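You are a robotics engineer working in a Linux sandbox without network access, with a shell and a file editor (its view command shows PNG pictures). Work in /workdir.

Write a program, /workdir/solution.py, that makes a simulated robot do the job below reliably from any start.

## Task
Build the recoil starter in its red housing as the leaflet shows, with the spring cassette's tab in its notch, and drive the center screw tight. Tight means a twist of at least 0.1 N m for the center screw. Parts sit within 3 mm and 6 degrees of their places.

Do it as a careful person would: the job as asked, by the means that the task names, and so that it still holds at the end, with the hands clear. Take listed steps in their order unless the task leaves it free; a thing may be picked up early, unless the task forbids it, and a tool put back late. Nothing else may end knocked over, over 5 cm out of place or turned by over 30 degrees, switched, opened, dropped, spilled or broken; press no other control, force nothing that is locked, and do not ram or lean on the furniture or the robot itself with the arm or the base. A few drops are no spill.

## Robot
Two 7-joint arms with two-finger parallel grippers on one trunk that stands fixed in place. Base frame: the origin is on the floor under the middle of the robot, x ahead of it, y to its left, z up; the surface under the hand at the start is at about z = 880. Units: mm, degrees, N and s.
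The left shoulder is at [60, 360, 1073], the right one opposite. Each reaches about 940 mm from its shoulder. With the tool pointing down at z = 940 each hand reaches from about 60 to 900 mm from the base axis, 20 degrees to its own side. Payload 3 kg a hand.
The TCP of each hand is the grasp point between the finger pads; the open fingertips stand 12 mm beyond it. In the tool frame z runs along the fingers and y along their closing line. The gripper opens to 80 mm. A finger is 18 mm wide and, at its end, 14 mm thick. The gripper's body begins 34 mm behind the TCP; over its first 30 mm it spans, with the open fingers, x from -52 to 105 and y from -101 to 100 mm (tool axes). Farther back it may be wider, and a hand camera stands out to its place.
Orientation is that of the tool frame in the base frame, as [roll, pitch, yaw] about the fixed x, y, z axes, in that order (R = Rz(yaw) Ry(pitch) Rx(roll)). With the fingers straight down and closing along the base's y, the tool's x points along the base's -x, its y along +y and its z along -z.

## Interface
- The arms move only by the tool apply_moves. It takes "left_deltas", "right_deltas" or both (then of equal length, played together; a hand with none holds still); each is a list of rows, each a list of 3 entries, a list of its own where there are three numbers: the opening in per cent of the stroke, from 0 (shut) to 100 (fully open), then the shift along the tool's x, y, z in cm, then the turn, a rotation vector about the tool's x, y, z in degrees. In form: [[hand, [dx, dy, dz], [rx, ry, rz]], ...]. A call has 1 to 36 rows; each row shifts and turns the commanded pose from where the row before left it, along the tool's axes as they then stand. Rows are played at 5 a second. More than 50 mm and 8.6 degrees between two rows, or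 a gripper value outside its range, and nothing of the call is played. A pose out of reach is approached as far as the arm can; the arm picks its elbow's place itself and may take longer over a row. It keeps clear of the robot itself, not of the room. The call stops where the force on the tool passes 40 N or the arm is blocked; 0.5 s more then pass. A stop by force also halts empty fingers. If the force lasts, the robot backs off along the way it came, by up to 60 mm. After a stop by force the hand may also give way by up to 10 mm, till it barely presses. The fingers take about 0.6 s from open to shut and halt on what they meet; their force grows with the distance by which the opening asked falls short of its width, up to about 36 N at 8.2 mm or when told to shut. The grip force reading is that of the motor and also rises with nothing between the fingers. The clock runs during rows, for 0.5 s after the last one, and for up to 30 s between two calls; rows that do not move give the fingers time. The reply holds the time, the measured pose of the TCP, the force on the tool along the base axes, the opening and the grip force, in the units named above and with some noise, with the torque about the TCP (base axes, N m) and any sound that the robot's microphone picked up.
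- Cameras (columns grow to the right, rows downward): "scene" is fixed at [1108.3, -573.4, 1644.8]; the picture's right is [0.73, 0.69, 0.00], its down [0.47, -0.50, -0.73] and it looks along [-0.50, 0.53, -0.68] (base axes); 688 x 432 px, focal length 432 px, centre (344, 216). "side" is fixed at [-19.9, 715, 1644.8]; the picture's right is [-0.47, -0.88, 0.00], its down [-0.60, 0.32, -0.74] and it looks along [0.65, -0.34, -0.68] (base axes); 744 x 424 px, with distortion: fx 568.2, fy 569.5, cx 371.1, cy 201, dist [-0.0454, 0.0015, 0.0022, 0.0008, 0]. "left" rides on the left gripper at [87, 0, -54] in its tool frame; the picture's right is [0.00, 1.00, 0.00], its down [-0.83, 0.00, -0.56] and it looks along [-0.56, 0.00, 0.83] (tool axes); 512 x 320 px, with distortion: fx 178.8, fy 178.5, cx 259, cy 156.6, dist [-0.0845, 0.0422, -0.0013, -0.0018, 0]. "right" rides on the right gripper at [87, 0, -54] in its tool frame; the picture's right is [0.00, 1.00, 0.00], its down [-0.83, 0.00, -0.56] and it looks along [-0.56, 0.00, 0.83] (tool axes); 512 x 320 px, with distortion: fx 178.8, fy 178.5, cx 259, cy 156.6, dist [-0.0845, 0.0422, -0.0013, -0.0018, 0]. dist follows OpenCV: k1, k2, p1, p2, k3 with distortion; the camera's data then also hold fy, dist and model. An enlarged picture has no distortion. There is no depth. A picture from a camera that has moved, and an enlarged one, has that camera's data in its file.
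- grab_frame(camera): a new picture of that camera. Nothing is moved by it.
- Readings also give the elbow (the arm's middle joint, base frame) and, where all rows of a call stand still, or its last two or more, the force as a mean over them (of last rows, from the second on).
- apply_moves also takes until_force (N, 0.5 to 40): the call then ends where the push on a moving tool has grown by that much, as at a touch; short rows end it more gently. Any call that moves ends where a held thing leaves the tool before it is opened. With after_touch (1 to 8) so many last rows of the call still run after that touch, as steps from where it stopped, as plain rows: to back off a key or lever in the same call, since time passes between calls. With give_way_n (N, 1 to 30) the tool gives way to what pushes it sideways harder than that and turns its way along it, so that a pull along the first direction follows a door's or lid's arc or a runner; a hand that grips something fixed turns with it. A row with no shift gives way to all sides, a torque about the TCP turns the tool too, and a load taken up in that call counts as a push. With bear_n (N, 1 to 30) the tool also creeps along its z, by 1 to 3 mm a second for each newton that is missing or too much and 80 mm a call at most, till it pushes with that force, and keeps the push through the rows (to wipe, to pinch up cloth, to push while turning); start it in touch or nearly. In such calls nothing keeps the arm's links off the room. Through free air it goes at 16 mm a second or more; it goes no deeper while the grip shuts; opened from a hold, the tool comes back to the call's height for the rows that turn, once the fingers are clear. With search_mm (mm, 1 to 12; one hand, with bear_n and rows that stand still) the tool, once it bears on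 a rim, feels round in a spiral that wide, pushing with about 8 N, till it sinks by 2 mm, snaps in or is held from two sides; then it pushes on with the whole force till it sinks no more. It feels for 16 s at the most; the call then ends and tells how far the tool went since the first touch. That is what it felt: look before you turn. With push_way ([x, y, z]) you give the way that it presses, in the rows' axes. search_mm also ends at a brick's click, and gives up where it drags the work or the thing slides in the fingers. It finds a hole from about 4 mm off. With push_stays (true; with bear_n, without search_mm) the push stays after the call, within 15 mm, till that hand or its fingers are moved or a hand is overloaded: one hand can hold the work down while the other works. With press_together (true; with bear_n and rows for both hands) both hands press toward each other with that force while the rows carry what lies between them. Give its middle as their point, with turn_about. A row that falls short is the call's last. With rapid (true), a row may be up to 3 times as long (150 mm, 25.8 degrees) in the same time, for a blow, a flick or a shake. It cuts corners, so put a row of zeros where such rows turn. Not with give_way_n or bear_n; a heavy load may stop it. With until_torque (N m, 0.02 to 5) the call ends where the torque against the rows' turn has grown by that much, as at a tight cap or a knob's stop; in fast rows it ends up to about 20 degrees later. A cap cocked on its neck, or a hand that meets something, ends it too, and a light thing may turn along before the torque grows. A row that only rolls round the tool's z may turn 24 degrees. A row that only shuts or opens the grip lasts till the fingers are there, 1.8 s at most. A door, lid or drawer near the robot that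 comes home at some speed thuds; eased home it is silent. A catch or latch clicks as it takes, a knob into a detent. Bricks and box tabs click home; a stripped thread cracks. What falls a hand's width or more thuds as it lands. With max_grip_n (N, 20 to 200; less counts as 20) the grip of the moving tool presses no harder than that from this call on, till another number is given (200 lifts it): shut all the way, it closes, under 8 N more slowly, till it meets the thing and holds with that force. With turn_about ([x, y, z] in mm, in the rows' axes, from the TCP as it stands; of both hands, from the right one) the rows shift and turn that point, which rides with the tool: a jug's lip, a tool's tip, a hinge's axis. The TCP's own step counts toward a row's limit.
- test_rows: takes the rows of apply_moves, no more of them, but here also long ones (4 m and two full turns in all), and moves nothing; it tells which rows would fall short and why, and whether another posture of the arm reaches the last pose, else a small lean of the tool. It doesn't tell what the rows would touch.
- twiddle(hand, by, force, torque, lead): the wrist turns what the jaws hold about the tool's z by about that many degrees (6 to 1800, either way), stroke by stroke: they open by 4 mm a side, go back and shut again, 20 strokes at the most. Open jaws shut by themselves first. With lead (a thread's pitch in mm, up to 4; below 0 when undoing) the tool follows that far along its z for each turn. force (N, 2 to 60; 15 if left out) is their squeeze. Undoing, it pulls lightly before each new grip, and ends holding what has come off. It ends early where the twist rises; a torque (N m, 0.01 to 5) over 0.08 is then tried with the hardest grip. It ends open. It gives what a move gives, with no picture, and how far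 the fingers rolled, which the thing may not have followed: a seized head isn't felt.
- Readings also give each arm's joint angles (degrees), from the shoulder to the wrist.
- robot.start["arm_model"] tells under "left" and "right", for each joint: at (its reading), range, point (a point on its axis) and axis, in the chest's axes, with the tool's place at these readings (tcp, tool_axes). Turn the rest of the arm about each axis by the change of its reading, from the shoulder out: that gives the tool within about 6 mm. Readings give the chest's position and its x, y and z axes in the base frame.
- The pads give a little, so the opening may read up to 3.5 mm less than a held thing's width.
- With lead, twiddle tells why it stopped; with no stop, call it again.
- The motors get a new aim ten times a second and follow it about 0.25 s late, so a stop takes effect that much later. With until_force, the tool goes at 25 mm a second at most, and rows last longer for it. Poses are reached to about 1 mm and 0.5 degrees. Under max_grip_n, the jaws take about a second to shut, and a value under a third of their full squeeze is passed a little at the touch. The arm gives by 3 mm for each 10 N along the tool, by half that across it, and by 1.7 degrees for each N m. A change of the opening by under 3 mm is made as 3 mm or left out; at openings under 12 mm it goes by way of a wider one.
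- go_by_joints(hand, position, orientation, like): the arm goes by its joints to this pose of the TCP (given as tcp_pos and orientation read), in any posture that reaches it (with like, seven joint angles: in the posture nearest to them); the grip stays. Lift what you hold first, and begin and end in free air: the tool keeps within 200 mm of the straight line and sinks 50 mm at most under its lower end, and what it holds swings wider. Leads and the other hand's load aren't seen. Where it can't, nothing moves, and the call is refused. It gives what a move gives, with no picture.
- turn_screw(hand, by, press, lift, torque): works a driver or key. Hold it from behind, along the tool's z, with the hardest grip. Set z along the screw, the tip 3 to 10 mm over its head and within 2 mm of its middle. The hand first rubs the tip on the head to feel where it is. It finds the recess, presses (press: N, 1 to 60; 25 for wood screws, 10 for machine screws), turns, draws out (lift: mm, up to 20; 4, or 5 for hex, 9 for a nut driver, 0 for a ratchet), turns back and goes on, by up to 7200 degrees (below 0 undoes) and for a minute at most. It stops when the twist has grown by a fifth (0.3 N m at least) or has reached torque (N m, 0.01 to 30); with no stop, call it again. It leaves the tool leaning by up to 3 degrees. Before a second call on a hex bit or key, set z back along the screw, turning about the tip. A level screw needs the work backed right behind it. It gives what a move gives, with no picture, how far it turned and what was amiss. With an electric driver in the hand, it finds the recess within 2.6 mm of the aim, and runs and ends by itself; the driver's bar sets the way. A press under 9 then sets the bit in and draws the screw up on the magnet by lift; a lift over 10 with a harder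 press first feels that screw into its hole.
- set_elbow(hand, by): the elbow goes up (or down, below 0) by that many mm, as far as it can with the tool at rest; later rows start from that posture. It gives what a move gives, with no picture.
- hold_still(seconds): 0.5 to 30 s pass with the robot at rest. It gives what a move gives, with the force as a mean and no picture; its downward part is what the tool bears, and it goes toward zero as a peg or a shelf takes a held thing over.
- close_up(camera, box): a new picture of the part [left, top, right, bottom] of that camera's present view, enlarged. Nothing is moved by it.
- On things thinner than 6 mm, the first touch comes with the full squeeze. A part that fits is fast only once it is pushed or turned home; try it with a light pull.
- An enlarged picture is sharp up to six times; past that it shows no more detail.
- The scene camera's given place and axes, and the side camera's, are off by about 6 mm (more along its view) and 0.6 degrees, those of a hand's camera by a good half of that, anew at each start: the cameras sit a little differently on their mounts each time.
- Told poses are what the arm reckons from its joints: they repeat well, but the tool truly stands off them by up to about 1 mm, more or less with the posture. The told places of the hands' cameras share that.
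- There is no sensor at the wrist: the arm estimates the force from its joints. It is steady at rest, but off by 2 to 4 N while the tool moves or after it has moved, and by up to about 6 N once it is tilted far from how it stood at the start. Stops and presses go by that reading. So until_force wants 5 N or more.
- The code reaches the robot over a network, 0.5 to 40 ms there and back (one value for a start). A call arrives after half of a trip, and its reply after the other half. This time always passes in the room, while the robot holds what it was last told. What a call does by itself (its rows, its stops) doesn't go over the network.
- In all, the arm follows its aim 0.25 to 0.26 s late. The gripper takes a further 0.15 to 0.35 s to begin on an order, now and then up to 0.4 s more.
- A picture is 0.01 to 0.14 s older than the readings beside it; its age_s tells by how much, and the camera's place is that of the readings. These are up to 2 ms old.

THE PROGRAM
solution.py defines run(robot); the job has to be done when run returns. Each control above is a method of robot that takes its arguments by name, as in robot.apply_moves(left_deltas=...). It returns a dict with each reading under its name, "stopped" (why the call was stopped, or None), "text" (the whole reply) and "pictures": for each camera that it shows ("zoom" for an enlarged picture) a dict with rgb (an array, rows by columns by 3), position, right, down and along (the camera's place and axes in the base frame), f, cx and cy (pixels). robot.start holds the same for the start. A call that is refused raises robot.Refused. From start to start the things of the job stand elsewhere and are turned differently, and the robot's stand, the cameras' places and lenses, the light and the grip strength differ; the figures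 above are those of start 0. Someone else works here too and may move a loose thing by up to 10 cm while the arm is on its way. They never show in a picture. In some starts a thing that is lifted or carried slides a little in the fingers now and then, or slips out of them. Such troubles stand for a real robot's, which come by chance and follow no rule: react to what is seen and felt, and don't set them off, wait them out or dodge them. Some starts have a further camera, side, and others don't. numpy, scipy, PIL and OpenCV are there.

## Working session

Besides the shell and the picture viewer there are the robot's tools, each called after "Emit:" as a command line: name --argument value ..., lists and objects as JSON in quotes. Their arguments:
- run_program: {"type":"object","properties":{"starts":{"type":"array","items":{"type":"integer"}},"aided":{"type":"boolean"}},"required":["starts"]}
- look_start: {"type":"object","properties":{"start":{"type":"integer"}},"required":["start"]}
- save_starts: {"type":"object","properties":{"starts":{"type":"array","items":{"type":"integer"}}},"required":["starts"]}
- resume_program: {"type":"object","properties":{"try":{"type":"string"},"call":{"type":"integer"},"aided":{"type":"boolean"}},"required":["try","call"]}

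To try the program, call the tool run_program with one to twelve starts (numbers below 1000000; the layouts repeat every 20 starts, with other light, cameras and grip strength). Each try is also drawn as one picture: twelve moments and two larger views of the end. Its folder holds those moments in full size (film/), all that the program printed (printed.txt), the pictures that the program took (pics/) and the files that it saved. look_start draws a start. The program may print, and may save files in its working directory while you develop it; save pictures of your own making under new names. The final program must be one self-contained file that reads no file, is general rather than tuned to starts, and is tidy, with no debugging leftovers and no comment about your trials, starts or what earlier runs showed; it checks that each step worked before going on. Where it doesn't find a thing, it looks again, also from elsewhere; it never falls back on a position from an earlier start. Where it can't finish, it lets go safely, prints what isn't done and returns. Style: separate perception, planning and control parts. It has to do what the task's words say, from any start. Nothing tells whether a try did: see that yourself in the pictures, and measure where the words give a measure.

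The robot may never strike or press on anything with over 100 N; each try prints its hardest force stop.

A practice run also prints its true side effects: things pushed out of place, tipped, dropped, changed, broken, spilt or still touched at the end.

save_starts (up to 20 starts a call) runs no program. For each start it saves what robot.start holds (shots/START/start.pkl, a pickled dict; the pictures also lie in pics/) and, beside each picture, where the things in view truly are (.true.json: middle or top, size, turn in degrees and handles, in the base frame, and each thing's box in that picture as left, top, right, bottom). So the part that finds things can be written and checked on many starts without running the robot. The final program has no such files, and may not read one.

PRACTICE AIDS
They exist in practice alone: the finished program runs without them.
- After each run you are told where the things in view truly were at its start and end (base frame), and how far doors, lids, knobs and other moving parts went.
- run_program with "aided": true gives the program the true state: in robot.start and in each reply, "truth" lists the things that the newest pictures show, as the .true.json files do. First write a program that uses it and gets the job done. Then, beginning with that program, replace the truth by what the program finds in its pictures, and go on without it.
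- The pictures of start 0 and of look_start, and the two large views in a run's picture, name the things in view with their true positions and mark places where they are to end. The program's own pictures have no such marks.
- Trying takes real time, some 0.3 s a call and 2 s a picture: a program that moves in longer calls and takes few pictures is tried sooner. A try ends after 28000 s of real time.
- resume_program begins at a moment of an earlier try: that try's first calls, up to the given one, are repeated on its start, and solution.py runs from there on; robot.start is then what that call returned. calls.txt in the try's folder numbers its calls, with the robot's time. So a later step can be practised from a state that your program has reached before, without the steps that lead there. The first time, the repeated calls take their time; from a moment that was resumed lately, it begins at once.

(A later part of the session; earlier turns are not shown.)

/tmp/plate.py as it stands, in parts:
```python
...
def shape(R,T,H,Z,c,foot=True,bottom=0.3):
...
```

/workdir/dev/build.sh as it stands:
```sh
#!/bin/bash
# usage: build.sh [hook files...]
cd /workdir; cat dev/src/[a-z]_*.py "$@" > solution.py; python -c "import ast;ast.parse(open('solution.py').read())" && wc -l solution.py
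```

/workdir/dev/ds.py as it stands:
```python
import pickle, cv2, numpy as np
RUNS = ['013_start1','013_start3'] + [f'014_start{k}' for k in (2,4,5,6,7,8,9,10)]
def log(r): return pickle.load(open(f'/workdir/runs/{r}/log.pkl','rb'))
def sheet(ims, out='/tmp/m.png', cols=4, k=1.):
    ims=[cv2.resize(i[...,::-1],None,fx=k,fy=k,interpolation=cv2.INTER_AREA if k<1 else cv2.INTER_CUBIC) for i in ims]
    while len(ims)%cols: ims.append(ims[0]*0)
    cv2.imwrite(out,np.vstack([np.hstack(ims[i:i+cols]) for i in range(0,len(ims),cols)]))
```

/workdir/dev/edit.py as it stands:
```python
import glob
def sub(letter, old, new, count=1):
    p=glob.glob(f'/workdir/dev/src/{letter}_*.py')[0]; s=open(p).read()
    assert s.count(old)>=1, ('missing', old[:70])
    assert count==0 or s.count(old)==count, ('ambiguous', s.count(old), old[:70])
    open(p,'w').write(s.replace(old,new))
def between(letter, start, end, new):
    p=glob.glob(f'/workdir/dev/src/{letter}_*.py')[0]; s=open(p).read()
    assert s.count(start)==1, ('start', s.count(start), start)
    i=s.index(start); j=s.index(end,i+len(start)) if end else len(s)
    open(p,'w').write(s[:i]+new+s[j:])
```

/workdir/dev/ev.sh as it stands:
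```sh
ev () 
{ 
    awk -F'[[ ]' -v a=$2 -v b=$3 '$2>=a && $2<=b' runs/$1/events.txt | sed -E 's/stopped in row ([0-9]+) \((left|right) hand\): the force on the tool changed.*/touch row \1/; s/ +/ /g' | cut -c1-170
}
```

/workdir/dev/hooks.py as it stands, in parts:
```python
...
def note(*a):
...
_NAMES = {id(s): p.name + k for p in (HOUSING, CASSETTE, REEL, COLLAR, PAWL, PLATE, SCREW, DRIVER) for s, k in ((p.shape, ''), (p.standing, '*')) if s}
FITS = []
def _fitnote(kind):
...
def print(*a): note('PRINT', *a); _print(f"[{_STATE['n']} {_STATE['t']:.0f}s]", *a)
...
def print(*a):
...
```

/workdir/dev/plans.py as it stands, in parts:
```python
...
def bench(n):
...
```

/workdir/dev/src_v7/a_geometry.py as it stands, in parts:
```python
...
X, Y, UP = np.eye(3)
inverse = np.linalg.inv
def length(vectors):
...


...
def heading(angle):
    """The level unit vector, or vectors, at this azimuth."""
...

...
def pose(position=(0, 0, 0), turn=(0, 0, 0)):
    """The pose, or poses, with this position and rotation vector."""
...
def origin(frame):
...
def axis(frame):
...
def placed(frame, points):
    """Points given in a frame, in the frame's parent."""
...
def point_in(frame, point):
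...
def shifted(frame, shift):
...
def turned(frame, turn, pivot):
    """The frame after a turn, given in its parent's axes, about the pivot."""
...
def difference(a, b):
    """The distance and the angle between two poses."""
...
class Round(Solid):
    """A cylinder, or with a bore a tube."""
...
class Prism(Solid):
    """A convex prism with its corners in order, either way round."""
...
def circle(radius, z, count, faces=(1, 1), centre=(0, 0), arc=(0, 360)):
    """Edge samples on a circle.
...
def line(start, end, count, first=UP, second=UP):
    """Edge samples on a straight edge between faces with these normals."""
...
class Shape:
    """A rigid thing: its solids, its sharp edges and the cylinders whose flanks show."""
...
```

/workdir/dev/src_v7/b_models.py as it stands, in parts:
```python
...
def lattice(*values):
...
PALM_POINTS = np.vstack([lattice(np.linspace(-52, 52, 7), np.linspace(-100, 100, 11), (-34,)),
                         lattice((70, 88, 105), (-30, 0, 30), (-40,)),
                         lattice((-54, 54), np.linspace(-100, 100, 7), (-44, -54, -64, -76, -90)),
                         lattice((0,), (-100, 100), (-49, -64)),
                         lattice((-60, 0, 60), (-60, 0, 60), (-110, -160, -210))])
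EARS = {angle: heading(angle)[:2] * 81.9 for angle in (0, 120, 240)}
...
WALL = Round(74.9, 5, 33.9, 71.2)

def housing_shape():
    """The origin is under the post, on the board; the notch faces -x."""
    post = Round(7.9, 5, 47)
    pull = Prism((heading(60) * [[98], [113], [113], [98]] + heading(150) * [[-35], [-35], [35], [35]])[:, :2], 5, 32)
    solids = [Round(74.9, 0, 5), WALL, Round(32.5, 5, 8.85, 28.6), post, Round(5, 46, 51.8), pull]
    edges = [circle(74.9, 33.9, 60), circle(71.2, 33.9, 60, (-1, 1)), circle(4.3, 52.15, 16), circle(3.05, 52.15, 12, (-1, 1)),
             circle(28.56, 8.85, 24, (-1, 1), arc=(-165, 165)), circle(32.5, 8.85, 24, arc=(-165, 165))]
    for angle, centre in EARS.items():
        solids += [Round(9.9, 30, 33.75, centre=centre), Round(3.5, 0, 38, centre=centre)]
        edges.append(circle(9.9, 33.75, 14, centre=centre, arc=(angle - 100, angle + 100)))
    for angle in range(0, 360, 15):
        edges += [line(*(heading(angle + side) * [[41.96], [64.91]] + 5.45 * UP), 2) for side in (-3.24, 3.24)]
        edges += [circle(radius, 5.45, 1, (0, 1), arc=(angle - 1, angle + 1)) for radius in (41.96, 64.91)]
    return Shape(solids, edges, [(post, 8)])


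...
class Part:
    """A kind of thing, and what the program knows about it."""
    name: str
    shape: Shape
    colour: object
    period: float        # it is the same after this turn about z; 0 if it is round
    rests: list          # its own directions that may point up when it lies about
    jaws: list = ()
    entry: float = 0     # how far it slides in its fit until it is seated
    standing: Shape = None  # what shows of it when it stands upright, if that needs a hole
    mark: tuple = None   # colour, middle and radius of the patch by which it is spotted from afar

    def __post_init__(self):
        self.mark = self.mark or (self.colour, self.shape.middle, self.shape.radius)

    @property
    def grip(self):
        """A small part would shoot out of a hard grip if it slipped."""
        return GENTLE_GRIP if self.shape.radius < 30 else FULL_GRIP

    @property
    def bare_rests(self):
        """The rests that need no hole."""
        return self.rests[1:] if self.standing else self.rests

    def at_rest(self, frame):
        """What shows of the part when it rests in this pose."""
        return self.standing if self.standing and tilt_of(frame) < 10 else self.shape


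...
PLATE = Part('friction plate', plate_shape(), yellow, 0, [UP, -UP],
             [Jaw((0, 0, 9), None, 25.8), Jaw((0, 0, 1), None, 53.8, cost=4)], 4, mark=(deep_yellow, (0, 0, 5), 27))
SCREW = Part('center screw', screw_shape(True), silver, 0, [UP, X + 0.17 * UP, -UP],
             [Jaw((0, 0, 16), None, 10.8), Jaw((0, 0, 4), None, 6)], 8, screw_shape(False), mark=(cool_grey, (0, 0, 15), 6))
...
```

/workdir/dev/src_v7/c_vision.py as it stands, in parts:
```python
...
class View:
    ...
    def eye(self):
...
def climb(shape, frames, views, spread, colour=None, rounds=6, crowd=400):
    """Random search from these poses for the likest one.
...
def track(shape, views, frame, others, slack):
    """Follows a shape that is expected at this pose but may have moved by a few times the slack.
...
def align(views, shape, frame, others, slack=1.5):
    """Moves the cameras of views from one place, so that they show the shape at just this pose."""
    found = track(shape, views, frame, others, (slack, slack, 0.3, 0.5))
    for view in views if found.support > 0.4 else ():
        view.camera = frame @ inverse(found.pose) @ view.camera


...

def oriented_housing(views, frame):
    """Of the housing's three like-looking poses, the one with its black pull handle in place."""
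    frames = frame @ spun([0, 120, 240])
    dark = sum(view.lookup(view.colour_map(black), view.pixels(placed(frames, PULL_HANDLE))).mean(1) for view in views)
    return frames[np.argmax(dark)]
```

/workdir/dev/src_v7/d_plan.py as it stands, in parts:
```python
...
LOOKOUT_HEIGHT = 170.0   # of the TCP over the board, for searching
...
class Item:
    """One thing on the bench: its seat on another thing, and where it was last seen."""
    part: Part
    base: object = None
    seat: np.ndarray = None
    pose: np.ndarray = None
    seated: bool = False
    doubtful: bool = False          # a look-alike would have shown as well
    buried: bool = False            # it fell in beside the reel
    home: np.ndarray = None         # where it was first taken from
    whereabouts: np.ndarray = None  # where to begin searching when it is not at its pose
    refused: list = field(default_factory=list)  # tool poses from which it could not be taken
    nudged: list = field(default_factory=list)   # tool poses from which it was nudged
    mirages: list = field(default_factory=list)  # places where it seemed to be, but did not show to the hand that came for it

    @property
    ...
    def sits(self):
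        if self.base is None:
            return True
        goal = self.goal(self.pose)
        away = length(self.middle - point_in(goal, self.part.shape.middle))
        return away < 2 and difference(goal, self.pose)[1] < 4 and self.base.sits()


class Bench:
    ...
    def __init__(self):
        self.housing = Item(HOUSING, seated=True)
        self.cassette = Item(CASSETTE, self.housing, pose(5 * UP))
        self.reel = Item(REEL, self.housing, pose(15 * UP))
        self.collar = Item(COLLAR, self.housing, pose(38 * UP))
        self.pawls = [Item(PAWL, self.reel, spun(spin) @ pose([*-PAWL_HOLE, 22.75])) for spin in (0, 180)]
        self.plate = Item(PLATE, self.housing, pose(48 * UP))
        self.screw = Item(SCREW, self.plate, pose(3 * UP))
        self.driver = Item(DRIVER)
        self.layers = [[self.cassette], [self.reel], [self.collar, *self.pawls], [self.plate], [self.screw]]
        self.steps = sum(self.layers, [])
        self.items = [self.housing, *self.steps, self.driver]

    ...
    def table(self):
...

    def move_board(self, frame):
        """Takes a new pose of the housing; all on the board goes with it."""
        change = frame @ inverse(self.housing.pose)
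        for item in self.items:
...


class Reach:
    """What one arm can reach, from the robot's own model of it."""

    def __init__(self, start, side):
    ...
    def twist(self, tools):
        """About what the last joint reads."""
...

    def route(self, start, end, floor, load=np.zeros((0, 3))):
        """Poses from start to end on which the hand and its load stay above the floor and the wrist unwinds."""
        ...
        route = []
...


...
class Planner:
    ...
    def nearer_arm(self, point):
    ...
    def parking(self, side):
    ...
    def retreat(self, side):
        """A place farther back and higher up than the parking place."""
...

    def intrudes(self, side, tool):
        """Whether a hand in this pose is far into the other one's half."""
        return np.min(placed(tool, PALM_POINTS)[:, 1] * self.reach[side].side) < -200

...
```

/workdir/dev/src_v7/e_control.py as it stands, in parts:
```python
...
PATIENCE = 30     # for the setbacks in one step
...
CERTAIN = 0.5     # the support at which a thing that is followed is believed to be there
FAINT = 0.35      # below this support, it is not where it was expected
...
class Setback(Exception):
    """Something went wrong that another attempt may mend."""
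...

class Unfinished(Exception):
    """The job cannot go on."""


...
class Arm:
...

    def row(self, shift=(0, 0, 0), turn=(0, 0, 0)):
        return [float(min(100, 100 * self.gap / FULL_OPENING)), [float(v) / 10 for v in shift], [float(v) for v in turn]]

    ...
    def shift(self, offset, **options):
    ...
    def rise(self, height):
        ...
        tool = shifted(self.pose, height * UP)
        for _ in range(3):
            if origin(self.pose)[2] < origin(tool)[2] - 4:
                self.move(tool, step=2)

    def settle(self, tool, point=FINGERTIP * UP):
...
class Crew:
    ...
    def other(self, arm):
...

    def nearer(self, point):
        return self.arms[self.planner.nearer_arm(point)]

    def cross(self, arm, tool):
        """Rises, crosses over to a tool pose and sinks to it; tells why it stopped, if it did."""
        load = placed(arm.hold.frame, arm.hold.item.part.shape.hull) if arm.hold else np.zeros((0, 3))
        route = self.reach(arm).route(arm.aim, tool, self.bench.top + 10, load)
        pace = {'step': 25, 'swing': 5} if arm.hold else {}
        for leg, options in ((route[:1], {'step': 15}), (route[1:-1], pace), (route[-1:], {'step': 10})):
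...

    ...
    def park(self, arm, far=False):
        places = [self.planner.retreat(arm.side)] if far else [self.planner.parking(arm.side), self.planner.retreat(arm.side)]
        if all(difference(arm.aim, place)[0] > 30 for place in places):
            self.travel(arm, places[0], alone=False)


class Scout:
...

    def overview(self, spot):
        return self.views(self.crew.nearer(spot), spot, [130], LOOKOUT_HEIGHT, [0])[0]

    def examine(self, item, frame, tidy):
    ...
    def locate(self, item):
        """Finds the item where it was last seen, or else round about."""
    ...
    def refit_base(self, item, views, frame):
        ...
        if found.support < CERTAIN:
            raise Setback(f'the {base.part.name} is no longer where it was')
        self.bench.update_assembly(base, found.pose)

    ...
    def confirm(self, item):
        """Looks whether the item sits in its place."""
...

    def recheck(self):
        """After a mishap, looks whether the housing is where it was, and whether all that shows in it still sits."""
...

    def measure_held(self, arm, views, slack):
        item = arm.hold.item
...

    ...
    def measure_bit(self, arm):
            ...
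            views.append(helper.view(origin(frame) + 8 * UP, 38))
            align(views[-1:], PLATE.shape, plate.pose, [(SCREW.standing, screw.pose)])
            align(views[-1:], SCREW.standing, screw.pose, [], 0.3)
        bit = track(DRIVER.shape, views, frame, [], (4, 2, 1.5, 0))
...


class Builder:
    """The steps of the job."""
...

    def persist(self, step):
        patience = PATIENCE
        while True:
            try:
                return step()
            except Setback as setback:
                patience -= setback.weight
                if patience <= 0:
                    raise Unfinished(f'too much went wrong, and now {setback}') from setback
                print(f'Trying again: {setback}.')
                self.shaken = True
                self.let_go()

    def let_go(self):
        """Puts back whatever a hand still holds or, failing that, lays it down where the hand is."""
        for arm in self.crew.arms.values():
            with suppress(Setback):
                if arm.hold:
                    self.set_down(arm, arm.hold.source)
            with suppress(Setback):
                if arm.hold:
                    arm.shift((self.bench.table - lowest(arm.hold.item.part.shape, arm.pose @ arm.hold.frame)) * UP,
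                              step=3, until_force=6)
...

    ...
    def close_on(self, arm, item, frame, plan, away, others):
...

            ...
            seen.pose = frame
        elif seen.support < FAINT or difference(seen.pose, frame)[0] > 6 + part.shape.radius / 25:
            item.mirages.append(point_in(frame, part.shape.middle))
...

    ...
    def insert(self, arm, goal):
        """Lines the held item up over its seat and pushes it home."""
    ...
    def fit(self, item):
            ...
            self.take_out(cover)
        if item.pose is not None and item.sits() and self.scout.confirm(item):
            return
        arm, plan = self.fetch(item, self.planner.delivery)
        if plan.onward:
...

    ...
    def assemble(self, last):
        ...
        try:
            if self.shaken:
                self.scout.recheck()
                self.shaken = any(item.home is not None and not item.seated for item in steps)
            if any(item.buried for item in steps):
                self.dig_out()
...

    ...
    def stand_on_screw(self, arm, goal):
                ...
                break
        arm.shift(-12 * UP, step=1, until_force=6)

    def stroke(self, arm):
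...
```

```bash
cd /workdir; cat > /tmp/ed.py <<'E'
import sys; sys.path.insert(0,'/workdir/dev')
from edit import *
between('b', 'def housing_shape():', '    for angle in range(0, 360, 15):\n        edges += [line(*(heading(angle + side)', '''def rim_shape():
    """What shows of the housing, whatever is in it."""
    solids, edges = [WALL], [circle(74.9, 33.9, 60), circle(71.2, 33.9, 60, (-1, 1))]
    for angle, centre in EARS.items():
        solids += [Round(9.9, 30, 33.75, centre=centre), Round(3.5, 0, 38, centre=centre)]
        edges.append(circle(9.9, 33.75, 14, centre=centre, arc=(angle - 100, angle + 100)))
    return Shape(solids, edges)


RIM = rim_shape()


def housing_shape():
    """The origin is under the post, on the board; the notch faces -x."""
    post = Round(7.9, 5, 47)
    pull = Prism((heading(60) * [[98], [113], [113], [98]] + heading(150) * [[-35], [-35], [35], [35]])[:, :2], 5, 32)
    solids = [*RIM.solids, Round(74.9, 0, 5), Round(32.5, 5, 8.85, 28.6), post, Round(5, 46, 51.8), pull]
    edges = [RIM.edges, circle(4.3, 52.15, 16), circle(3.05, 52.15, 12, (-1, 1)),
             circle(28.56, 8.85, 24, (-1, 1), arc=(-165, 165)), circle(32.5, 8.85, 24, arc=(-165, 165))]
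''')
sub('c', '''    """Moves the cameras of views from one place, so that they show the shape at just this pose."""
    found = track(shape, views, frame, others, (slack, slack, 0.3, 0.5))
    for view in views if found.support > 0.4 else ():
        view.camera = frame @ inverse(found.pose) @ view.camera
''', '''    """Moves the cameras of views from one place, so that they show the shape at just this pose; tells whether it showed."""
    found = track(shape, views, frame, others, (slack, slack, 0.3, 0.5))
    for view in views if found.support > 0.4 else ():
        view.camera = frame @ inverse(found.pose) @ view.camera
    return found.support > 0.4
''')
sub('c', '''def oriented_housing(views, frame):''', '''def slid_housing(view, frame):
    """About where a wide view shows the housing that may have slid from this pose."""
    return climb(RIM, pose(lattice(*[np.arange(-120, 121, 6)] * 2, (0,))) @ frame, [view], (5, 5, 0, 0, 0, 6), red)[0]


def oriented_housing(views, frame):''')
sub('d', '''    pose: np.ndarray = None
    seated: bool = False
''', '''    thread: float = 0               # how far it is screwed down from that seat
    pose: np.ndarray = None
    seated: bool = False
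''')
sub('d', '''        away = length(self.middle - point_in(goal, self.part.shape.middle))
        return away < 2 and difference(goal, self.pose)[1] < 4 and self.base.sits()
''', '''        away = self.middle - point_in(goal, self.part.shape.middle)
        away[2] -= np.clip(away[2], -self.thread, 0)
        return length(away) < 2 and difference(goal, self.pose)[1] < 4 and self.base.sits()
''')
sub('d', "Item(SCREW, self.plate, pose(3 * UP))", "Item(SCREW, self.plate, pose(3 * UP), thread=6)")
between('d', '    def move_board(self, frame):', '\n\nclass Reach:', '''    def move_board(self, change):
        """The board has slid, and all that is on it with it."""
        for item in self.items:
            item.pose, item.home = (None if old is None else change @ old for old in (item.pose, item.home))
            item.mirages = []
''')
sub('e', '''    def nearer(self, point):
        return self.arms[self.planner.nearer_arm(point)]
''', '''    def nearer(self, point):
        """Of the free arms, the one nearer to the point."""
        arm = self.arms[self.planner.nearer_arm(point)]
        return self.other(arm) if arm.hold else arm
''')
sub('e', '''    def overview(self, spot):
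        return self.views(self.crew.nearer(spot), spot, [130], LOOKOUT_HEIGHT, [0])[0]
''', '''    def overview(self, spot, radius=130):
        return self.views(self.crew.nearer(spot), spot, [radius], LOOKOUT_HEIGHT, [0])[0]
''')
between('e', '    def recheck(self):', '    def measure_held(self', '''    def follow_board(self):
        """Looks whether the housing is still where it was; if not, the whole board has slid."""
        before = self.bench.housing.pose
        frame = slid_housing(self.overview(origin(before), 190), before)
        views = self.views(self.crew.nearer(origin(frame)), origin(frame) + 30 * UP, [100])
        found = track(RIM, views, frame, [], (3, 0.5, 0.1, 3))
        if found.support > CERTAIN and sum(difference(found.pose, before)) > 3:
            change = found.pose @ inverse(before)
            self.bench.move_board(change)
            for hold in filter(None, (arm.hold for arm in self.crew.arms.values())):
                hold.source = change @ hold.source

''')
sub('e', '''            align(views[-1:], PLATE.shape, plate.pose, [(SCREW.standing, screw.pose)])
''', '''            if not align(views[-1:], PLATE.shape, plate.pose, [(SCREW.standing, screw.pose)]):
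                raise Setback('the friction plate is no longer where it was')
''')
sub('e', '''                self.shaken = True
                self.let_go()

''', '''                self.shaken = True
                with suppress(Setback):
                    if self.bench.housing.pose is not None:
                        self.scout.follow_board()
                self.let_go()

''')
sub('e', '''            if self.shaken:
                self.scout.recheck()
''', '''            if self.shaken:
                for item in self.bench.exposed:
                    self.scout.confirm(item)
''')
sub('e', '''        if item.pose is not None and item.sits() and self.scout.confirm(item):
            return
''', '''        if not item.untouched:
            self.scout.locate(item)
            if item.sits() and self.scout.confirm(item):
                return
''')
sub('e', '''        elif seen.support < FAINT or difference(seen.pose, frame)[0] > 6 + part.shape.radius / 25:''',
 '''        elif seen.support < FAINT or difference(seen.pose @ plan.grasp, frame @ plan.grasp)[0] > 6 + part.shape.radius / 25:''')
sub('e', '''        arm.shift(-12 * UP, step=1, until_force=6)
''', '''        if not arm.shift(-12 * UP, step=1, until_force=6):
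            raise Setback('the bit does not meet the screw')
''')
sub('e', '''        for _ in range(3):
            self.scout.locate(driver)
''', '''        for _ in range(3):
            self.scout.follow_board()
            self.scout.locate(driver)
''')
E
python /tmp/ed.py; sed -n 56,82p dev/src/b_models.py | tail -12; dev/build.sh; . dev/ev.sh; grep -n "screw\* inspect\|twiddle\|measure_bit" runs/047_start41/events.txt | sed -E 's/ +/ /g' | cut -c1-170; python dev/strokes.py runs/047_start41 | cut -c1-230
```

```text
def housing_shape():
    """The origin is under the post, on the board; the notch faces -x."""
    post = Round(7.9, 5, 47)
    pull = Prism((heading(60) * [[98], [113], [113], [98]] + heading(150) * [[-35], [-35], [35], [35]])[:, :2], 5, 32)
    solids = [*RIM.solids, Round(74.9, 0, 5), Round(32.5, 5, 8.85, 28.6), post, Round(5, 46, 51.8), pull]
    edges = [RIM.edges, circle(4.3, 52.15, 16), circle(3.05, 52.15, 12, (-1, 1)),
             circle(28.56, 8.85, 24, (-1, 1), arc=(-165, 165)), circle(32.5, 8.85, 24, arc=(-165, 165))]
    for angle in range(0, 360, 15):
        edges += [line(*(heading(angle + side) * [[41.96], [64.91]] + 5.45 * UP), 2) for side in (-3.24, 3.24)]
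        edges += [circle(radius, 5.45, 1, (0, 1), arc=(angle - 1, angle + 1)) for radius in (41.96, 64.91)]
    return Shape(solids, edges, [(post, 8)])

2335 solution.py
178:[365 514s] #76 track center screw* inspect sup 0.74 [769.3, -19.2, 940.1, -0.2, 0.6, 0.0] d [-0.3 -0.2 -0.9 -0. 0.7 -0. ] 0.1s
183:[375 584s] ! twiddle ['fingers rolled: 972.0', 'strokes: 7']
187:[382 591s] #81 track center screw* inspect sup 0.85 [769.0, -19.0, 936.0, 0.5, 0.2, -0.0] d [-0. 0. 0.1 0.6 -0.4 -0. ] 0.1s
190:[392 662s] ! twiddle ['fingers rolled: 972.0', 'strokes: 7']
194:[399 668s] #86 track center screw* inspect sup 0.68 [770.2, -18.9, 933.9, 0.3, -0.0, -0.0] d [ 0.4 -0.1 -0.3 -0.2 -0.2 -0. ] 0.1s
205:[418 700s] #93 track screwdriver measure_bit sup 0.87 [767.9, -7.7, 965.4, 0.0, 0.3, -91.2] d [-2.6 11.9 0.2 0.5 -0.1 -0. ] 0.1s
211:[426 708s] #98 track screwdriver measure_bit sup 0.81 [771.7, -26.1, 955.0, -0.1, -1.2, -91.4] d [ 1.5 -7.3 -2.1 -0.9 -0.6 0. ] 0.1s
217:[436 718s] #103 track screwdriver measure_bit sup 0.82 [771.0, -19.3, 956.7, -0.7, -1.3, -91.5] d [ 0.5 -0.5 0.3 -1. -0.5 0. ] 0.1s
243:[468 770s] #108 track screwdriver measure_bit sup 0.78 [769.8, -19.8, 965.0, -0.6, -0.2, -91.5] d [-0.5 -1.1 -0.2 -0.5 0.2 0. ] 0.1s
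269:[499 822s] #113 track screwdriver measure_bit sup 0.81 [769.2, -19.3, 966.0, 0.1, 0.1, -91.2] d [-0.7 0.2 -0.1 -0.2 -0.2 -0. ] 0.1s
295:[531 874s] #118 track screwdriver measure_bit sup 0.79 [771.0, -18.5, 966.3, 0.1, -0.9, -91.4] d [ 0.2 -0. 0.3 -0.2 -0.6 0. ] 0.1s
== runs/047_start41
    sup 0.87 [767.9, -7.7, 965.4, 0.0, 0.3, -91.2] d [-2.6 11.9 0.2 0.5 -0.1 -0. ] 0.1s
    sup 0.81 [771.7, -26.1, 955.0, -0.1, -1.2, -91.4] d [ 1.5 -7.3 -2.1 -0.9 -0.6 0. ] 0.1s
    sup 0.82 [771.0, -19.3, 956.7, -0.7, -1.3, -91.5] d [ 0.5 -0.5 0.3 -1. -0.5 0. ] 0.1s
  xy [770.4, -18.1] [772.1, -19.7] 1.1/15 1.1/-13 1.0/8 0.7/15 0.4/-6 0.4/2 0.5/4 0.4/-21 0.3/-17 -0.6/-28 -0.5/-39 -0.4/-34 0.0/-35 0.1/-32 0.2/-28 0.4/-41 -0.1/-27 0.4/-15  False -0.27
    sup 0.78 [769.8, -19.8, 965.0, -0.6, -0.2, -91.5] d [-0.5 -1.1 -0.2 -0.5 0.2 0. ] 0.1s
  xy [770.3, -17.7] [771.1, -19.1] -0.1/4 -0.1/24 -0.3/1 -0.3/14 -0.5/14 -0.7/-8 -0.6/-11 -0.8/-10 -0.5/-23 -0.7/-28 -0.6/-24 -0.5/-24 -0.3/-25 -0.2/-33 -0.1/-42 -0.2/-41 -0.2/-34 -0.2/-26  False -0.25
    sup 0.81 [769.2, -19.3, 966.0, 0.1, 0.1, -91.2] d [-0.7 0.2 -0.1 -0.2 -0.2 -0. ] 0.1s
  xy [769.7, -18.4] [771.9, -18.4] -0.2/-12 -0.1/-1 -0.2/-3 -0.3/11 -0.2/5 -0.5/4 -0.6/9 -0.7/2 -0.7/-1 -0.8/-3 -0.7/-21 -0.5/-19 -0.2/-26 0.0/-23 -0.2/-20 0.1/-26 0.0/-25 -0.1/-20  False -0.25
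    sup 0.79 [771.0, -18.5, 966.3, 0.1, -0.9, -91.4] d [ 0.2 -0. 0.3 -0.2 -0.6 0. ] 0.1s
  xy [769.8, -18.0] [771.4, -18.2] -0.1/7 -0.2/1 -0.3/-4 -0.4/20 -0.2/20 -0.4/30 -0.5/21 -0.7/16 -0.7/18 -0.7/20 -0.5/28 -0.4/39 -0.2/31 0.1/37 0.1/61 0.1/61 0.1/65 0.1/-40  True -0.36 
```

```bash
cd /workdir; cat > dev/slides.py <<'E'

SLIDES = {'rope reel': (0, 95, 0), 'friction collar': (-50, -60, 5), 'center screw': (-30, 80, 0), 'run': (0, -40, 0), 'stand': (-60, 20, -8), 'back': (0, -70, 0)}
def _slide(b, key):
    if key in SLIDES:
        x, y, a = SLIDES.pop(key)
        h = b.bench.housing.pose
        change = shifted(turned(h, a * UP, origin(h)), (x, y, 0)) @ inverse(h)
        b.bench.move_board(change)
        for arm in b.crew.arms.values():
            if arm.hold: arm.hold.source = change @ arm.hold.source
        note('DROPPED slide', key)
        return change
    return np.eye(4)
_i0, _r0, _s0, _p0 = Builder.insert, Builder.run_in, Builder.stand_on_screw, Builder.put_driver_back
Builder.insert = lambda b, arm, goal: _i0(b, arm, _slide(b, arm.hold.item.part.name) @ goal)
Builder.run_in = lambda b: (_slide(b, 'run'), _r0(b))
Builder.stand_on_screw = lambda b, arm, goal: _s0(b, arm, _slide(b, 'stand') @ goal)
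Builder.put_driver_back = lambda b: (_slide(b, 'back'), _p0(b))
E
dev/build.sh dev/hooks.py dev/slides.py
```

```text
2426 solution.py
```

Emit:
run_program --starts '[52,45]' --aided true

```text
start 52: the program ran to its end; ended at 304 s after 188 calls; force stops 0; side effects: none; picture: runs/049_start52/film.png
truly, at the start (base frame, mm): spring cassette middle [785.0, 268.0, 894.0], turned -35.0 degrees; rope reel middle [768.0, 162.0, 902.0], turned -70.0 degrees; starter pawl middle [772.0, -172.0, 902.0], turned -90.0 degrees; starter pawl middle [772.0, -220.0, 902.0], turned -90.0 degrees; friction collar middle [838.0, -210.0, 894.0], turned -90.0 degrees; friction plate middle [840.0, -300.0, 894.0], turned -90.0 degrees; cross screwdriver middle [694.0, -248.0, 904.0], turned -90.0 degrees; starter housing middle [777.0, -1.0, 915.0], turned -90.0 degrees; starter job board middle [768.0, -20.0, 903.0], turned -90.0 degrees; tire inflator pressure dial middle [922.0, 5.0, 940.0], turned to 0.0 degrees (shut 0.0, open 120.0)
truly, at the end (base frame, mm): spring cassette middle [763.0, -20.0, 901.0], turned -82.0 degrees; rope reel middle [551.0, 272.0, 893.0], turned -15.0 degrees; starter pawl middle [772.0, -172.0, 902.0], turned -90.0 degrees; starter pawl middle [772.0, -220.0, 902.0], turned -90.0 degrees; friction collar middle [838.0, -210.0, 894.0], turned -90.0 degrees; friction plate middle [840.0, -300.0, 894.0], turned -90.0 degrees; cross screwdriver middle [694.0, -248.0, 904.0], turned -90.0 degrees; starter leaflet middle [698.0, 594.0, 1013.0], turned -66.0 degrees; maple block middle [770.0, -590.0, 915.0], turned 100.0 degrees; starter job board middle [768.0, -20.0, 903.0], turned -90.0 degrees; starter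 housing middle [776.0, -1.0, 915.0], turned -90.0 degrees
truly, parts that move: tire inflator pressure dial turns from 0 (shut) to 120 (open) degrees: 0 at the start, 0 to 0 on the way, 0 at the end; measuring drawer slides from 0 (shut) to 352 (open) mm: 0 at the start, 0 to 0 on the way, 0 at the end; spanners drawer slides from 0 (shut) to 352 (open) mm: 0 at the start, 0 to 0 on the way, 0 at the end; tire inflator start button slides from 0 (shut) to 4 (open) mm: -0 at the start, -0 to -0 on the way, -0 at the end; locks drawer slides from 0 (shut) to 352 (open) mm: 0 at the start, 0 to 0 on the way, 0 at the end; bronze bushing slides from 0 (shut) to 17 (open) mm: 0 at the start, 0 to 0 on the way, 0 at the end
[124 175s] Trying again: the housing is no longer where it was.
[168 264s] Trying again: the housing is no longer where it was.
it was

During handling of the above exception, another exception occurred:

Traceback (most recent call last):
  File "solution.py", line 2393, in run
    try: _run(robot)
         ~~~~^^^^^^^
  File "solution.py", line 2329, in run
    builder.persist(steps[0][1])
    ~~~~~~~~~~~~~~~^^^^^^^^^^^^^
  File "solution.py", line 2019, in persist
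    self.scout.follow_board()
    ~~~~~~~~~~~~~~~~~~~~~~~^^
  File "solution.py", line 1950, in follow_board
    found = track(RIM, views, frame, [], (3, 0.5, 0.1, 3))
  File "solution.py", line 2349, in new
    r = old(*a, **k); after(r, time.process_time() - t0, *a, **k); return r
                      ~~~~~^^^^^^^^^^^^^^^^^^^^^^^^^^^^^^^^^^^^^^
  File "solution.py", line 2376, in after
    name = what.name if isinstance(what, Part) else _NAMES[id(what)]
                                                    ~~~~~~^^^^^^^^^^
KeyError: 140464801109392

start 45: the program ran to its end; ended at 293 s after 195 calls; force stops 0; side effects: none; picture: runs/049_start45/film.png
truly, at the start (base frame, mm): spring cassette middle [785.0, 268.0, 894.0], turned -35.0 degrees; rope reel middle [768.0, 162.0, 902.0], turned -70.0 degrees; starter pawl middle [772.0, -172.0, 902.0], turned -90.0 degrees; starter pawl middle [772.0, -220.0, 902.0], turned -90.0 degrees; friction collar middle [838.0, -210.0, 894.0], turned -90.0 degrees; friction plate middle [840.0, -300.0, 894.0], turned -90.0 degrees; center screw middle [768.0, -270.0, 902.0], turned -90.0 degrees; cross screwdriver middle [694.0, -248.0, 904.0], turned -90.0 degrees
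truly, at the end (base frame, mm): spring cassette middle [764.0, -20.0, 899.0], turned -90.0 degrees; rope reel middle [537.0, 312.0, 893.0], turned -75.0 degrees; starter pawl middle [772.0, -172.0, 902.0], turned -90.0 degrees; starter pawl middle [772.0, -220.0, 902.0], turned -90.0 degrees; friction collar middle [838.0, -210.0, 894.0], turned -90.0 degrees; friction plate middle [840.0, -300.0, 894.0], turned -90.0 degrees; center screw middle [768.0, -270.0, 902.0], turned -90.0 degrees; cross screwdriver middle [694.0, -248.0, 904.0], turned -90.0 degrees; starter leaflet middle [622.0, 631.0, 1013.0], turned -78.0 degrees; maple block middle [770.0, -590.0, 915.0], turned 100.0 degrees; starter job board middle [768.0, -20.0, 903.0], turned -90.0 degrees; starter housing middle [777.0, -1.0, 915.0], turned -90.0 degrees
truly, parts that move: measuring drawer slides from 0 (shut) to 352 (open) mm: 0 at the start, 0 to 0 on the way, 0 at the end; spanners drawer slides from 0 (shut) to 352 (open) mm: 0 at the start, 0 to 0 on the way, 0 at the end; tire inflator pressure dial turns from 0 (shut) to 120 (open) degrees: 0 at the start, 0 to 0 on the way, 0 at the end; tire inflator start button slides from 0 (shut) to 4 (open) mm: -0 at the start, -0 to -0 on the way, -0 at the end; locks drawer slides from 0 (shut) to 352 (open) mm: 0 at the start, 0 to 0 on the way, 0 at the end
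[120 162s] Trying again: the housing is no longer where it was.
[177 257s] Trying again: the housing is no longer where it was.
it was

During handling of the above exception, another exception occurred:

Traceback (most recent call last):
  File "solution.py", line 2393, in run
    try: _run(robot)
         ~~~~^^^^^^^
  File "solution.py", line 2329, in run
    builder.persist(steps[0][1])
    ~~~~~~~~~~~~~~~^^^^^^^^^^^^^
  File "solution.py", line 2019, in persist
    self.scout.follow_board()
    ~~~~~~~~~~~~~~~~~~~~~~~^^
  File "solution.py", line 1950, in follow_board
    found = track(RIM, views, frame, [], (3, 0.5, 0.1, 3))
  File "solution.py", line 2349, in new
    r = old(*a, **k); after(r, time.process_time() - t0, *a, **k); return r
                      ~~~~~^^^^^^^^^^^^^^^^^^^^^^^^^^^^^^^^^^^^^^
  File "solution.py", line 2376, in after
    name = what.name if isinstance(what, Part) else _NAMES[id(what)]
                                                    ~~~~~~^^^^^^^^^^
KeyError: 140349550925200
```

```bash
cd /workdir; sed -i "s/^FITS = \[\]/_NAMES[id(RIM)] = 'rim'\nFITS = []/" dev/hooks.py; sed -i "s/^PARTS=/SHAPES['rim']=RIM\nPARTS=/" dev/lib.py; . dev/ev.sh; ev 049_start45 116 178 | cut -c1-175 | grep -v settled | head -24; sed -n 119,132p runs/049_start45/calls.txt | cut -c1-160
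```

```text
[116 159s] TAKEN rope reel left [ 6. 39. 12. 84. -12. 53. 28.] tilt 0.0
[116 159s] DROPPED slide rope reel
[120 162s] #18 track rope reel measure_held sup 0.90 [767.5, 74.3, 948.0, 0.8, -0.1, -179.9] d [ 0.2 -0.4 0.5 -0.2 -0.3 0.1] 0.3s
[120 162s] #19 track housing refit_base sup 0.26 [770.5, 81.2, 885.3, -0.5, -0.4, -0.2] d [ 2.9 6.5 -3.7 -0.5 -0.4 -0.2] 0.4s
[120 162s] PRINT Trying again: the housing is no longer where it was.
[126 173s] ! apply_moves ['heard: thud', 'stopped in row 3 (left hand): the held thing left the tool; the commanded pose is now the measured one']
[133 185s] #20 track housing align sup 0.26 [767.9, 74.7, 888.7, 0.3, 0.1, -0.0] d [ 0.3 0. -0.3 0. -0.1 -0.1] 0.5s
[136 188s] #21 track housing align sup 0.30 [761.1, 67.4, 896.4, -0.6, 0.8, 0.1] d [-6.5 -7.2 7.4 -0.8 0.6 0. ] 0.5s
[136 188s] #22 track spring cassette inspect sup 0.23 [767.7, 74.7, 894.4, -0.2, 0.7, 0.8] d [-0.2 0.2 0.3 -0.5 0.6 0.2] 0.5s
[138 190s] guess rope reel 41 [([788.0, 53.0, 917.0], 0, 0.16), ([1045.0, 517.0, 879.0], 0, 0.15), ([692.0, 464.0, 906.0], 0, 0.13)] 1.3s
[140 194s] guess rope reel 42 [([538.0, 313.0, 879.0], 0, 0.44), ([675.0, 428.0, 928.0], 43, 0.23), ([686.0, 40.0, 945.0], 30, 0.21)] 1.1s
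[144 198s] #23 identify rope reel examine sup 0.87 [537.0, 312.3, 879.5, -0.0, 0.1, 15.3] d [-0.6 -0.2 0.1 0. 0.1 94.5] 1.8s
[148 205s] #24 identify spring cassette examine sup 0.34 [822.7, 66.8, 922.1, 0.0, 0.0, -31.4] d [ 52.9 -6.7 31.9 -0.2 -0.5 -54.1] 7.1s
[150 214s] guess spring cassette 47 [([769.0, -22.0, 891.0], 0, 0.6), ([821.0, 79.0, 914.0], 101, 0.4), ([825.0, -175.0, 912.0], 32, 0.16)] 1.8s
[155 223s] #25 identify spring cassette examine sup 0.70 [768.0, -18.7, 894.3, 1.5, 0.6, 1.6] d [-1.3 3.4 3.7 1.5 0.6 0.9] 2.6s
[155 223s] SITS spring cassette False [0.3, -93.3, 0.7, 1.3, 0.4, 1.6]
[159 230s] #26 identify spring cassette examine sup 0.64 [767.9, -19.5, 895.0, 0.0, 0.1, 0.8] d [-0.1 -0.8 0.7 -1.5 -0.5 -0.9] 2.7s
[159 230s] DELIVERY spring cassette ('left', 56, [2.6, -4.5, 18.0, 87.8, 152.1, -3.8], 'cost', 18.2, 'goal', [767.7, 74.7, 894.0, 0.2, 0.2, 0.0], 'twist', np.float64(-38.
[163 242s] #27 track spring cassette close_on sup 0.63 [768.1, -19.7, 895.1, 0.0, -0.1, 0.2] d [ 0.1 -0.2 0.1 -0. -0.1 -0.5] 0.2s
[172 253s] grip 55.1 38.2
[173 254s] TAKEN spring cassette left [ 19. 61. 19. 47. -15. 70. -27.] tilt 0.0
[177 257s] #28 track spring cassette measure_held sup 0.84 [768.5, 72.9, 947.3, -0.0, -0.2, 0.4] d [ 0.2 -1. -1. -0.4 -0.4 0.7] 0.3s
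[177 257s] #29 track housing refit_base sup 0.33 [769.3, 70.5, 897.8, -0.1, -0.3, 0.7] d [ 1.6 -4.2 8.8 -0.1 -0.3 0.6] 0.4s
[177 257s] PRINT Trying again: the housing is no longer where it was.
119 161.8 s close_up
120 161.9 s close_up
121 166.7 s apply_moves
122 170.1 s apply_moves
123 170.1 s close_up
124 171.9 s apply_moves
125 171.9 s close_up
126 173.2 s apply_moves
127 175.1 s apply_moves
128 178.5 s apply_moves
129 181.8 s apply_moves
130 183.1 s apply_moves
131 185.2 s apply_moves
132 185.2 s close_up
```

```bash
cd /workdir; cat > /tmp/ed.py <<'E'
import sys; sys.path.insert(0,'/workdir/dev')
from edit import *
sub('e', '''class Unfinished(Exception):''', '''class Slid(Setback):
    """What a part is to go onto is not where it was."""

    def __init__(self, item):
        super().__init__(f'the {item.part.name} is no longer where it was')


class Unfinished(Exception):''')
sub('e', "raise Setback(f'the {base.part.name} is no longer where it was')", "raise Slid(base)")
sub('e', "raise Setback('the friction plate is no longer where it was')", "raise Slid(plate)")
between('e', '    def persist(self, step):', '    def let_go(self):', '''    def persist(self, step):
        patience, mishap = PATIENCE, None
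        while patience > 0:
            try:
                if mishap:
                    self.recover(mishap)
                return step()
            except Setback as setback:
                patience, mishap = patience - setback.weight, setback
        raise Unfinished(f'too much went wrong, and now {mishap}')

    def recover(self, mishap):
        """Frees the hands and finds the board again; that comes first if the board may have slid."""
        print(f'Trying again: {mishap}.')
        self.shaken = True
        if not isinstance(mishap, Slid):
            self.let_go()
        if self.bench.housing.pose is not None:
            self.scout.follow_board()
        self.let_go()

''')
sub('e', '''        places = [self.planner.retreat(arm.side)] if far else [self.planner.parking(arm.side), self.planner.retreat(arm.side)]
''', '''        places = [self.planner.parking(arm.side), self.planner.retreat(arm.side)][far:]
        if arm.hold:
            places = [self.planner.waiting(arm.side, arm.aim, arm.load)]
''')
sub('e', '''        load = placed(arm.hold.frame, arm.hold.item.part.shape.hull) if arm.hold else np.zeros((0, 3))
        route = self.reach(arm).route(arm.aim, tool, self.bench.top + 10, load)
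''', '''        route = self.reach(arm).route(arm.aim, tool, self.bench.top + 10, arm.load)
''')
sub('e', '''    def row(self, shift=(0, 0, 0), turn=(0, 0, 0)):''', '''    @property
    def load(self):
        """Points all over what the hand holds, in the tool frame."""
        return placed(self.hold.frame, self.hold.item.part.shape.hull) if self.hold else np.zeros((0, 3))

    def row(self, shift=(0, 0, 0), turn=(0, 0, 0)):''')
sub('d', "def route(self, start, end, floor, load=np.zeros((0, 3))):", "def route(self, start, end, floor, load):")
sub('d', '''    def intrudes(self, side, tool):''', '''    def waiting(self, side, tool, load):
        """Where a loaded hand in this pose goes out of the way: low over the bare table."""
        reach = self.reach[side]
        place = np.array([reach.shoulder[0] + 420, reach.side * 240, origin(tool)[2]])
        tool = reach.tool(place, axis(tool), reach.twist(tool))
        return shifted(tool, (self.bench.level + 15 - placed(tool, np.vstack([load, PALM_POINTS]))[:, 2].min()) * UP)

    def intrudes(self, side, tool):''')
sub('d', "return np.min(placed(tool, PALM_POINTS)[:, 1] * self.reach[side].side) < -200", "return bool(np.min(placed(tool, PALM_POINTS)[:, 1] * self.reach[side].side) < -200)")
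E
python /tmp/ed.py; dev/build.sh dev/hooks.py dev/slides.py
```

```text
2452 solution.py
```

Emit:
run_program --starts '[52,45]' --aided true

```text
start 52: the program ran to its end; ended at 1644 s after 1059 calls; force stops 0; side effects: none; picture: runs/050_start52/film.png
truly, at the start (base frame, mm): spring cassette middle [785.0, 268.0, 894.0], turned -35.0 degrees; rope reel middle [768.0, 162.0, 902.0], turned -70.0 degrees; starter pawl middle [772.0, -172.0, 902.0], turned -90.0 degrees; starter pawl middle [772.0, -220.0, 902.0], turned -90.0 degrees; friction collar middle [838.0, -210.0, 894.0], turned -90.0 degrees; friction plate middle [840.0, -300.0, 894.0], turned -90.0 degrees; cross screwdriver middle [694.0, -248.0, 904.0], turned -90.0 degrees; starter housing middle [777.0, -1.0, 915.0], turned -90.0 degrees; starter job board middle [768.0, -20.0, 903.0], turned -90.0 degrees; tire inflator pressure dial middle [922.0, 5.0, 940.0], turned to 0.0 degrees (shut 0.0, open 120.0)
truly, at the end (base frame, mm): spring cassette middle [764.0, -20.0, 899.0], turned -91.0 degrees; rope reel middle [769.0, -20.0, 917.0], turned -91.0 degrees; starter pawl middle [767.0, -2.0, 927.0], turned 90.0 degrees; starter pawl middle [771.0, -39.0, 927.0], turned -91.0 degrees; friction collar middle [768.0, -20.0, 932.0], turned -97.0 degrees; friction plate middle [768.0, -20.0, 943.0], turned -90.0 degrees; cross screwdriver middle [694.0, -245.0, 904.0], turned -92.0 degrees; starter leaflet middle [698.0, 594.0, 1013.0], turned -66.0 degrees; maple block middle [770.0, -590.0, 915.0], turned 100.0 degrees; starter job board middle [768.0, -20.0, 903.0], turned -90.0 degrees; starter housing middle [777.0, -1.0, 915.0], turned -90.0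 degrees
truly, parts that move: tire inflator pressure dial turns from 0 (shut) to 120 (open) degrees: 0 at the start, 0 to 0 on the way, 0 at the end; measuring drawer slides from 0 (shut) to 352 (open) mm: 0 at the start, 0 to 0 on the way, 0 at the end; spanners drawer slides from 0 (shut) to 352 (open) mm: 0 at the start, 0 to 0 on the way, 0 at the end; tire inflator start button slides from 0 (shut) to 4 (open) mm: -0 at the start, -0 to -0 on the way, -0 at the end; locks drawer slides from 0 (shut) to 352 (open) mm: 0 at the start, 0 to 0 on the way, 0 at the end; bronze bushing slides from 0 (shut) to 17 (open) mm: 0 at the start, 0 to 0 on the way, 0 at the end
[107 149s] Trying again: the spring cassette does not sit in its place.
[179 239s] Trying again: the housing is no longer where it was.
[279 378s] Trying again: the housing is no longer where it was.
[326 450s] Trying again: the friction collar slipped out of the fingers.
[517 689s] Trying again: the friction plate is no longer where it was.
[605 843s] Trying again: the center screw is no longer where it was.
[667 946s] Trying again: the center screw is no longer where it was.
[723 1033s] Trying again: the center screw slipped out of the fingers.
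[791 1142s] Trying again: the center screw slipped out of the fingers.
[855 1220s] Trying again: the friction plate is no longer where it was.
[927 1452s] Trying again: the screwdriver slipped out of the fingers.
[1058 1640s] The starter is built and its screw is tight.

start 45: the program ran to its end; ended at 1134 s after 711 calls; force stops 0; side effects: none; picture: runs/050_start45/film.png
truly, at the start (base frame, mm): spring cassette middle [785.0, 268.0, 894.0], turned -35.0 degrees; rope reel middle [768.0, 162.0, 902.0], turned -70.0 degrees; starter pawl middle [772.0, -172.0, 902.0], turned -90.0 degrees; starter pawl middle [772.0, -220.0, 902.0], turned -90.0 degrees; friction collar middle [838.0, -210.0, 894.0], turned -90.0 degrees; friction plate middle [840.0, -300.0, 894.0], turned -90.0 degrees; center screw middle [768.0, -270.0, 902.0], turned -90.0 degrees; cross screwdriver middle [694.0, -248.0, 904.0], turned -90.0 degrees
truly, at the end (base frame, mm): spring cassette middle [763.0, -19.0, 899.0], turned -90.0 degrees; rope reel middle [768.0, -19.0, 917.0], turned -91.0 degrees; starter pawl middle [766.0, 0.0, 927.0], turned 89.0 degrees; starter pawl middle [769.0, -38.0, 927.0], turned -91.0 degrees; friction collar middle [767.0, -19.0, 932.0], turned -24.0 degrees; friction plate middle [768.0, -19.0, 943.0], turned -93.0 degrees; cross screwdriver middle [692.0, -244.0, 904.0], turned -90.0 degrees; starter leaflet middle [622.0, 631.0, 1013.0], turned -78.0 degrees; maple block middle [770.0, -590.0, 915.0], turned 100.0 degrees; starter job board middle [767.0, -20.0, 903.0], turned -90.0 degrees; starter housing middle [776.0, -1.0, 915.0], turned -91.0 degrees
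truly, parts that move: measuring drawer slides from 0 (shut) to 352 (open) mm: 0 at the start, 0 to 0 on the way, 0 at the end; spanners drawer slides from 0 (shut) to 352 (open) mm: 0 at the start, 0 to 0 on the way, 0 at the end; tire inflator pressure dial turns from 0 (shut) to 120 (open) degrees: 0 at the start, 0 to 0 on the way, 0 at the end; tire inflator start button slides from 0 (shut) to 4 (open) mm: -0 at the start, -0 to -0 on the way, -0 at the end; locks drawer slides from 0 (shut) to 352 (open) mm: 0 at the start, 0 to 0 on the way, 0 at the end
[112 156s] Trying again: the housing is no longer where it was.
[205 290s] Trying again: the housing is no longer where it was.
[408 556s] Trying again: the friction plate is no longer where it was.
[481 650s] Trying again: the friction plate is no longer where it was.
[553 891s] Trying again: the screwdriver slipped out of the fingers.
[710 1130s] The starter is built and its screw is tight.
```

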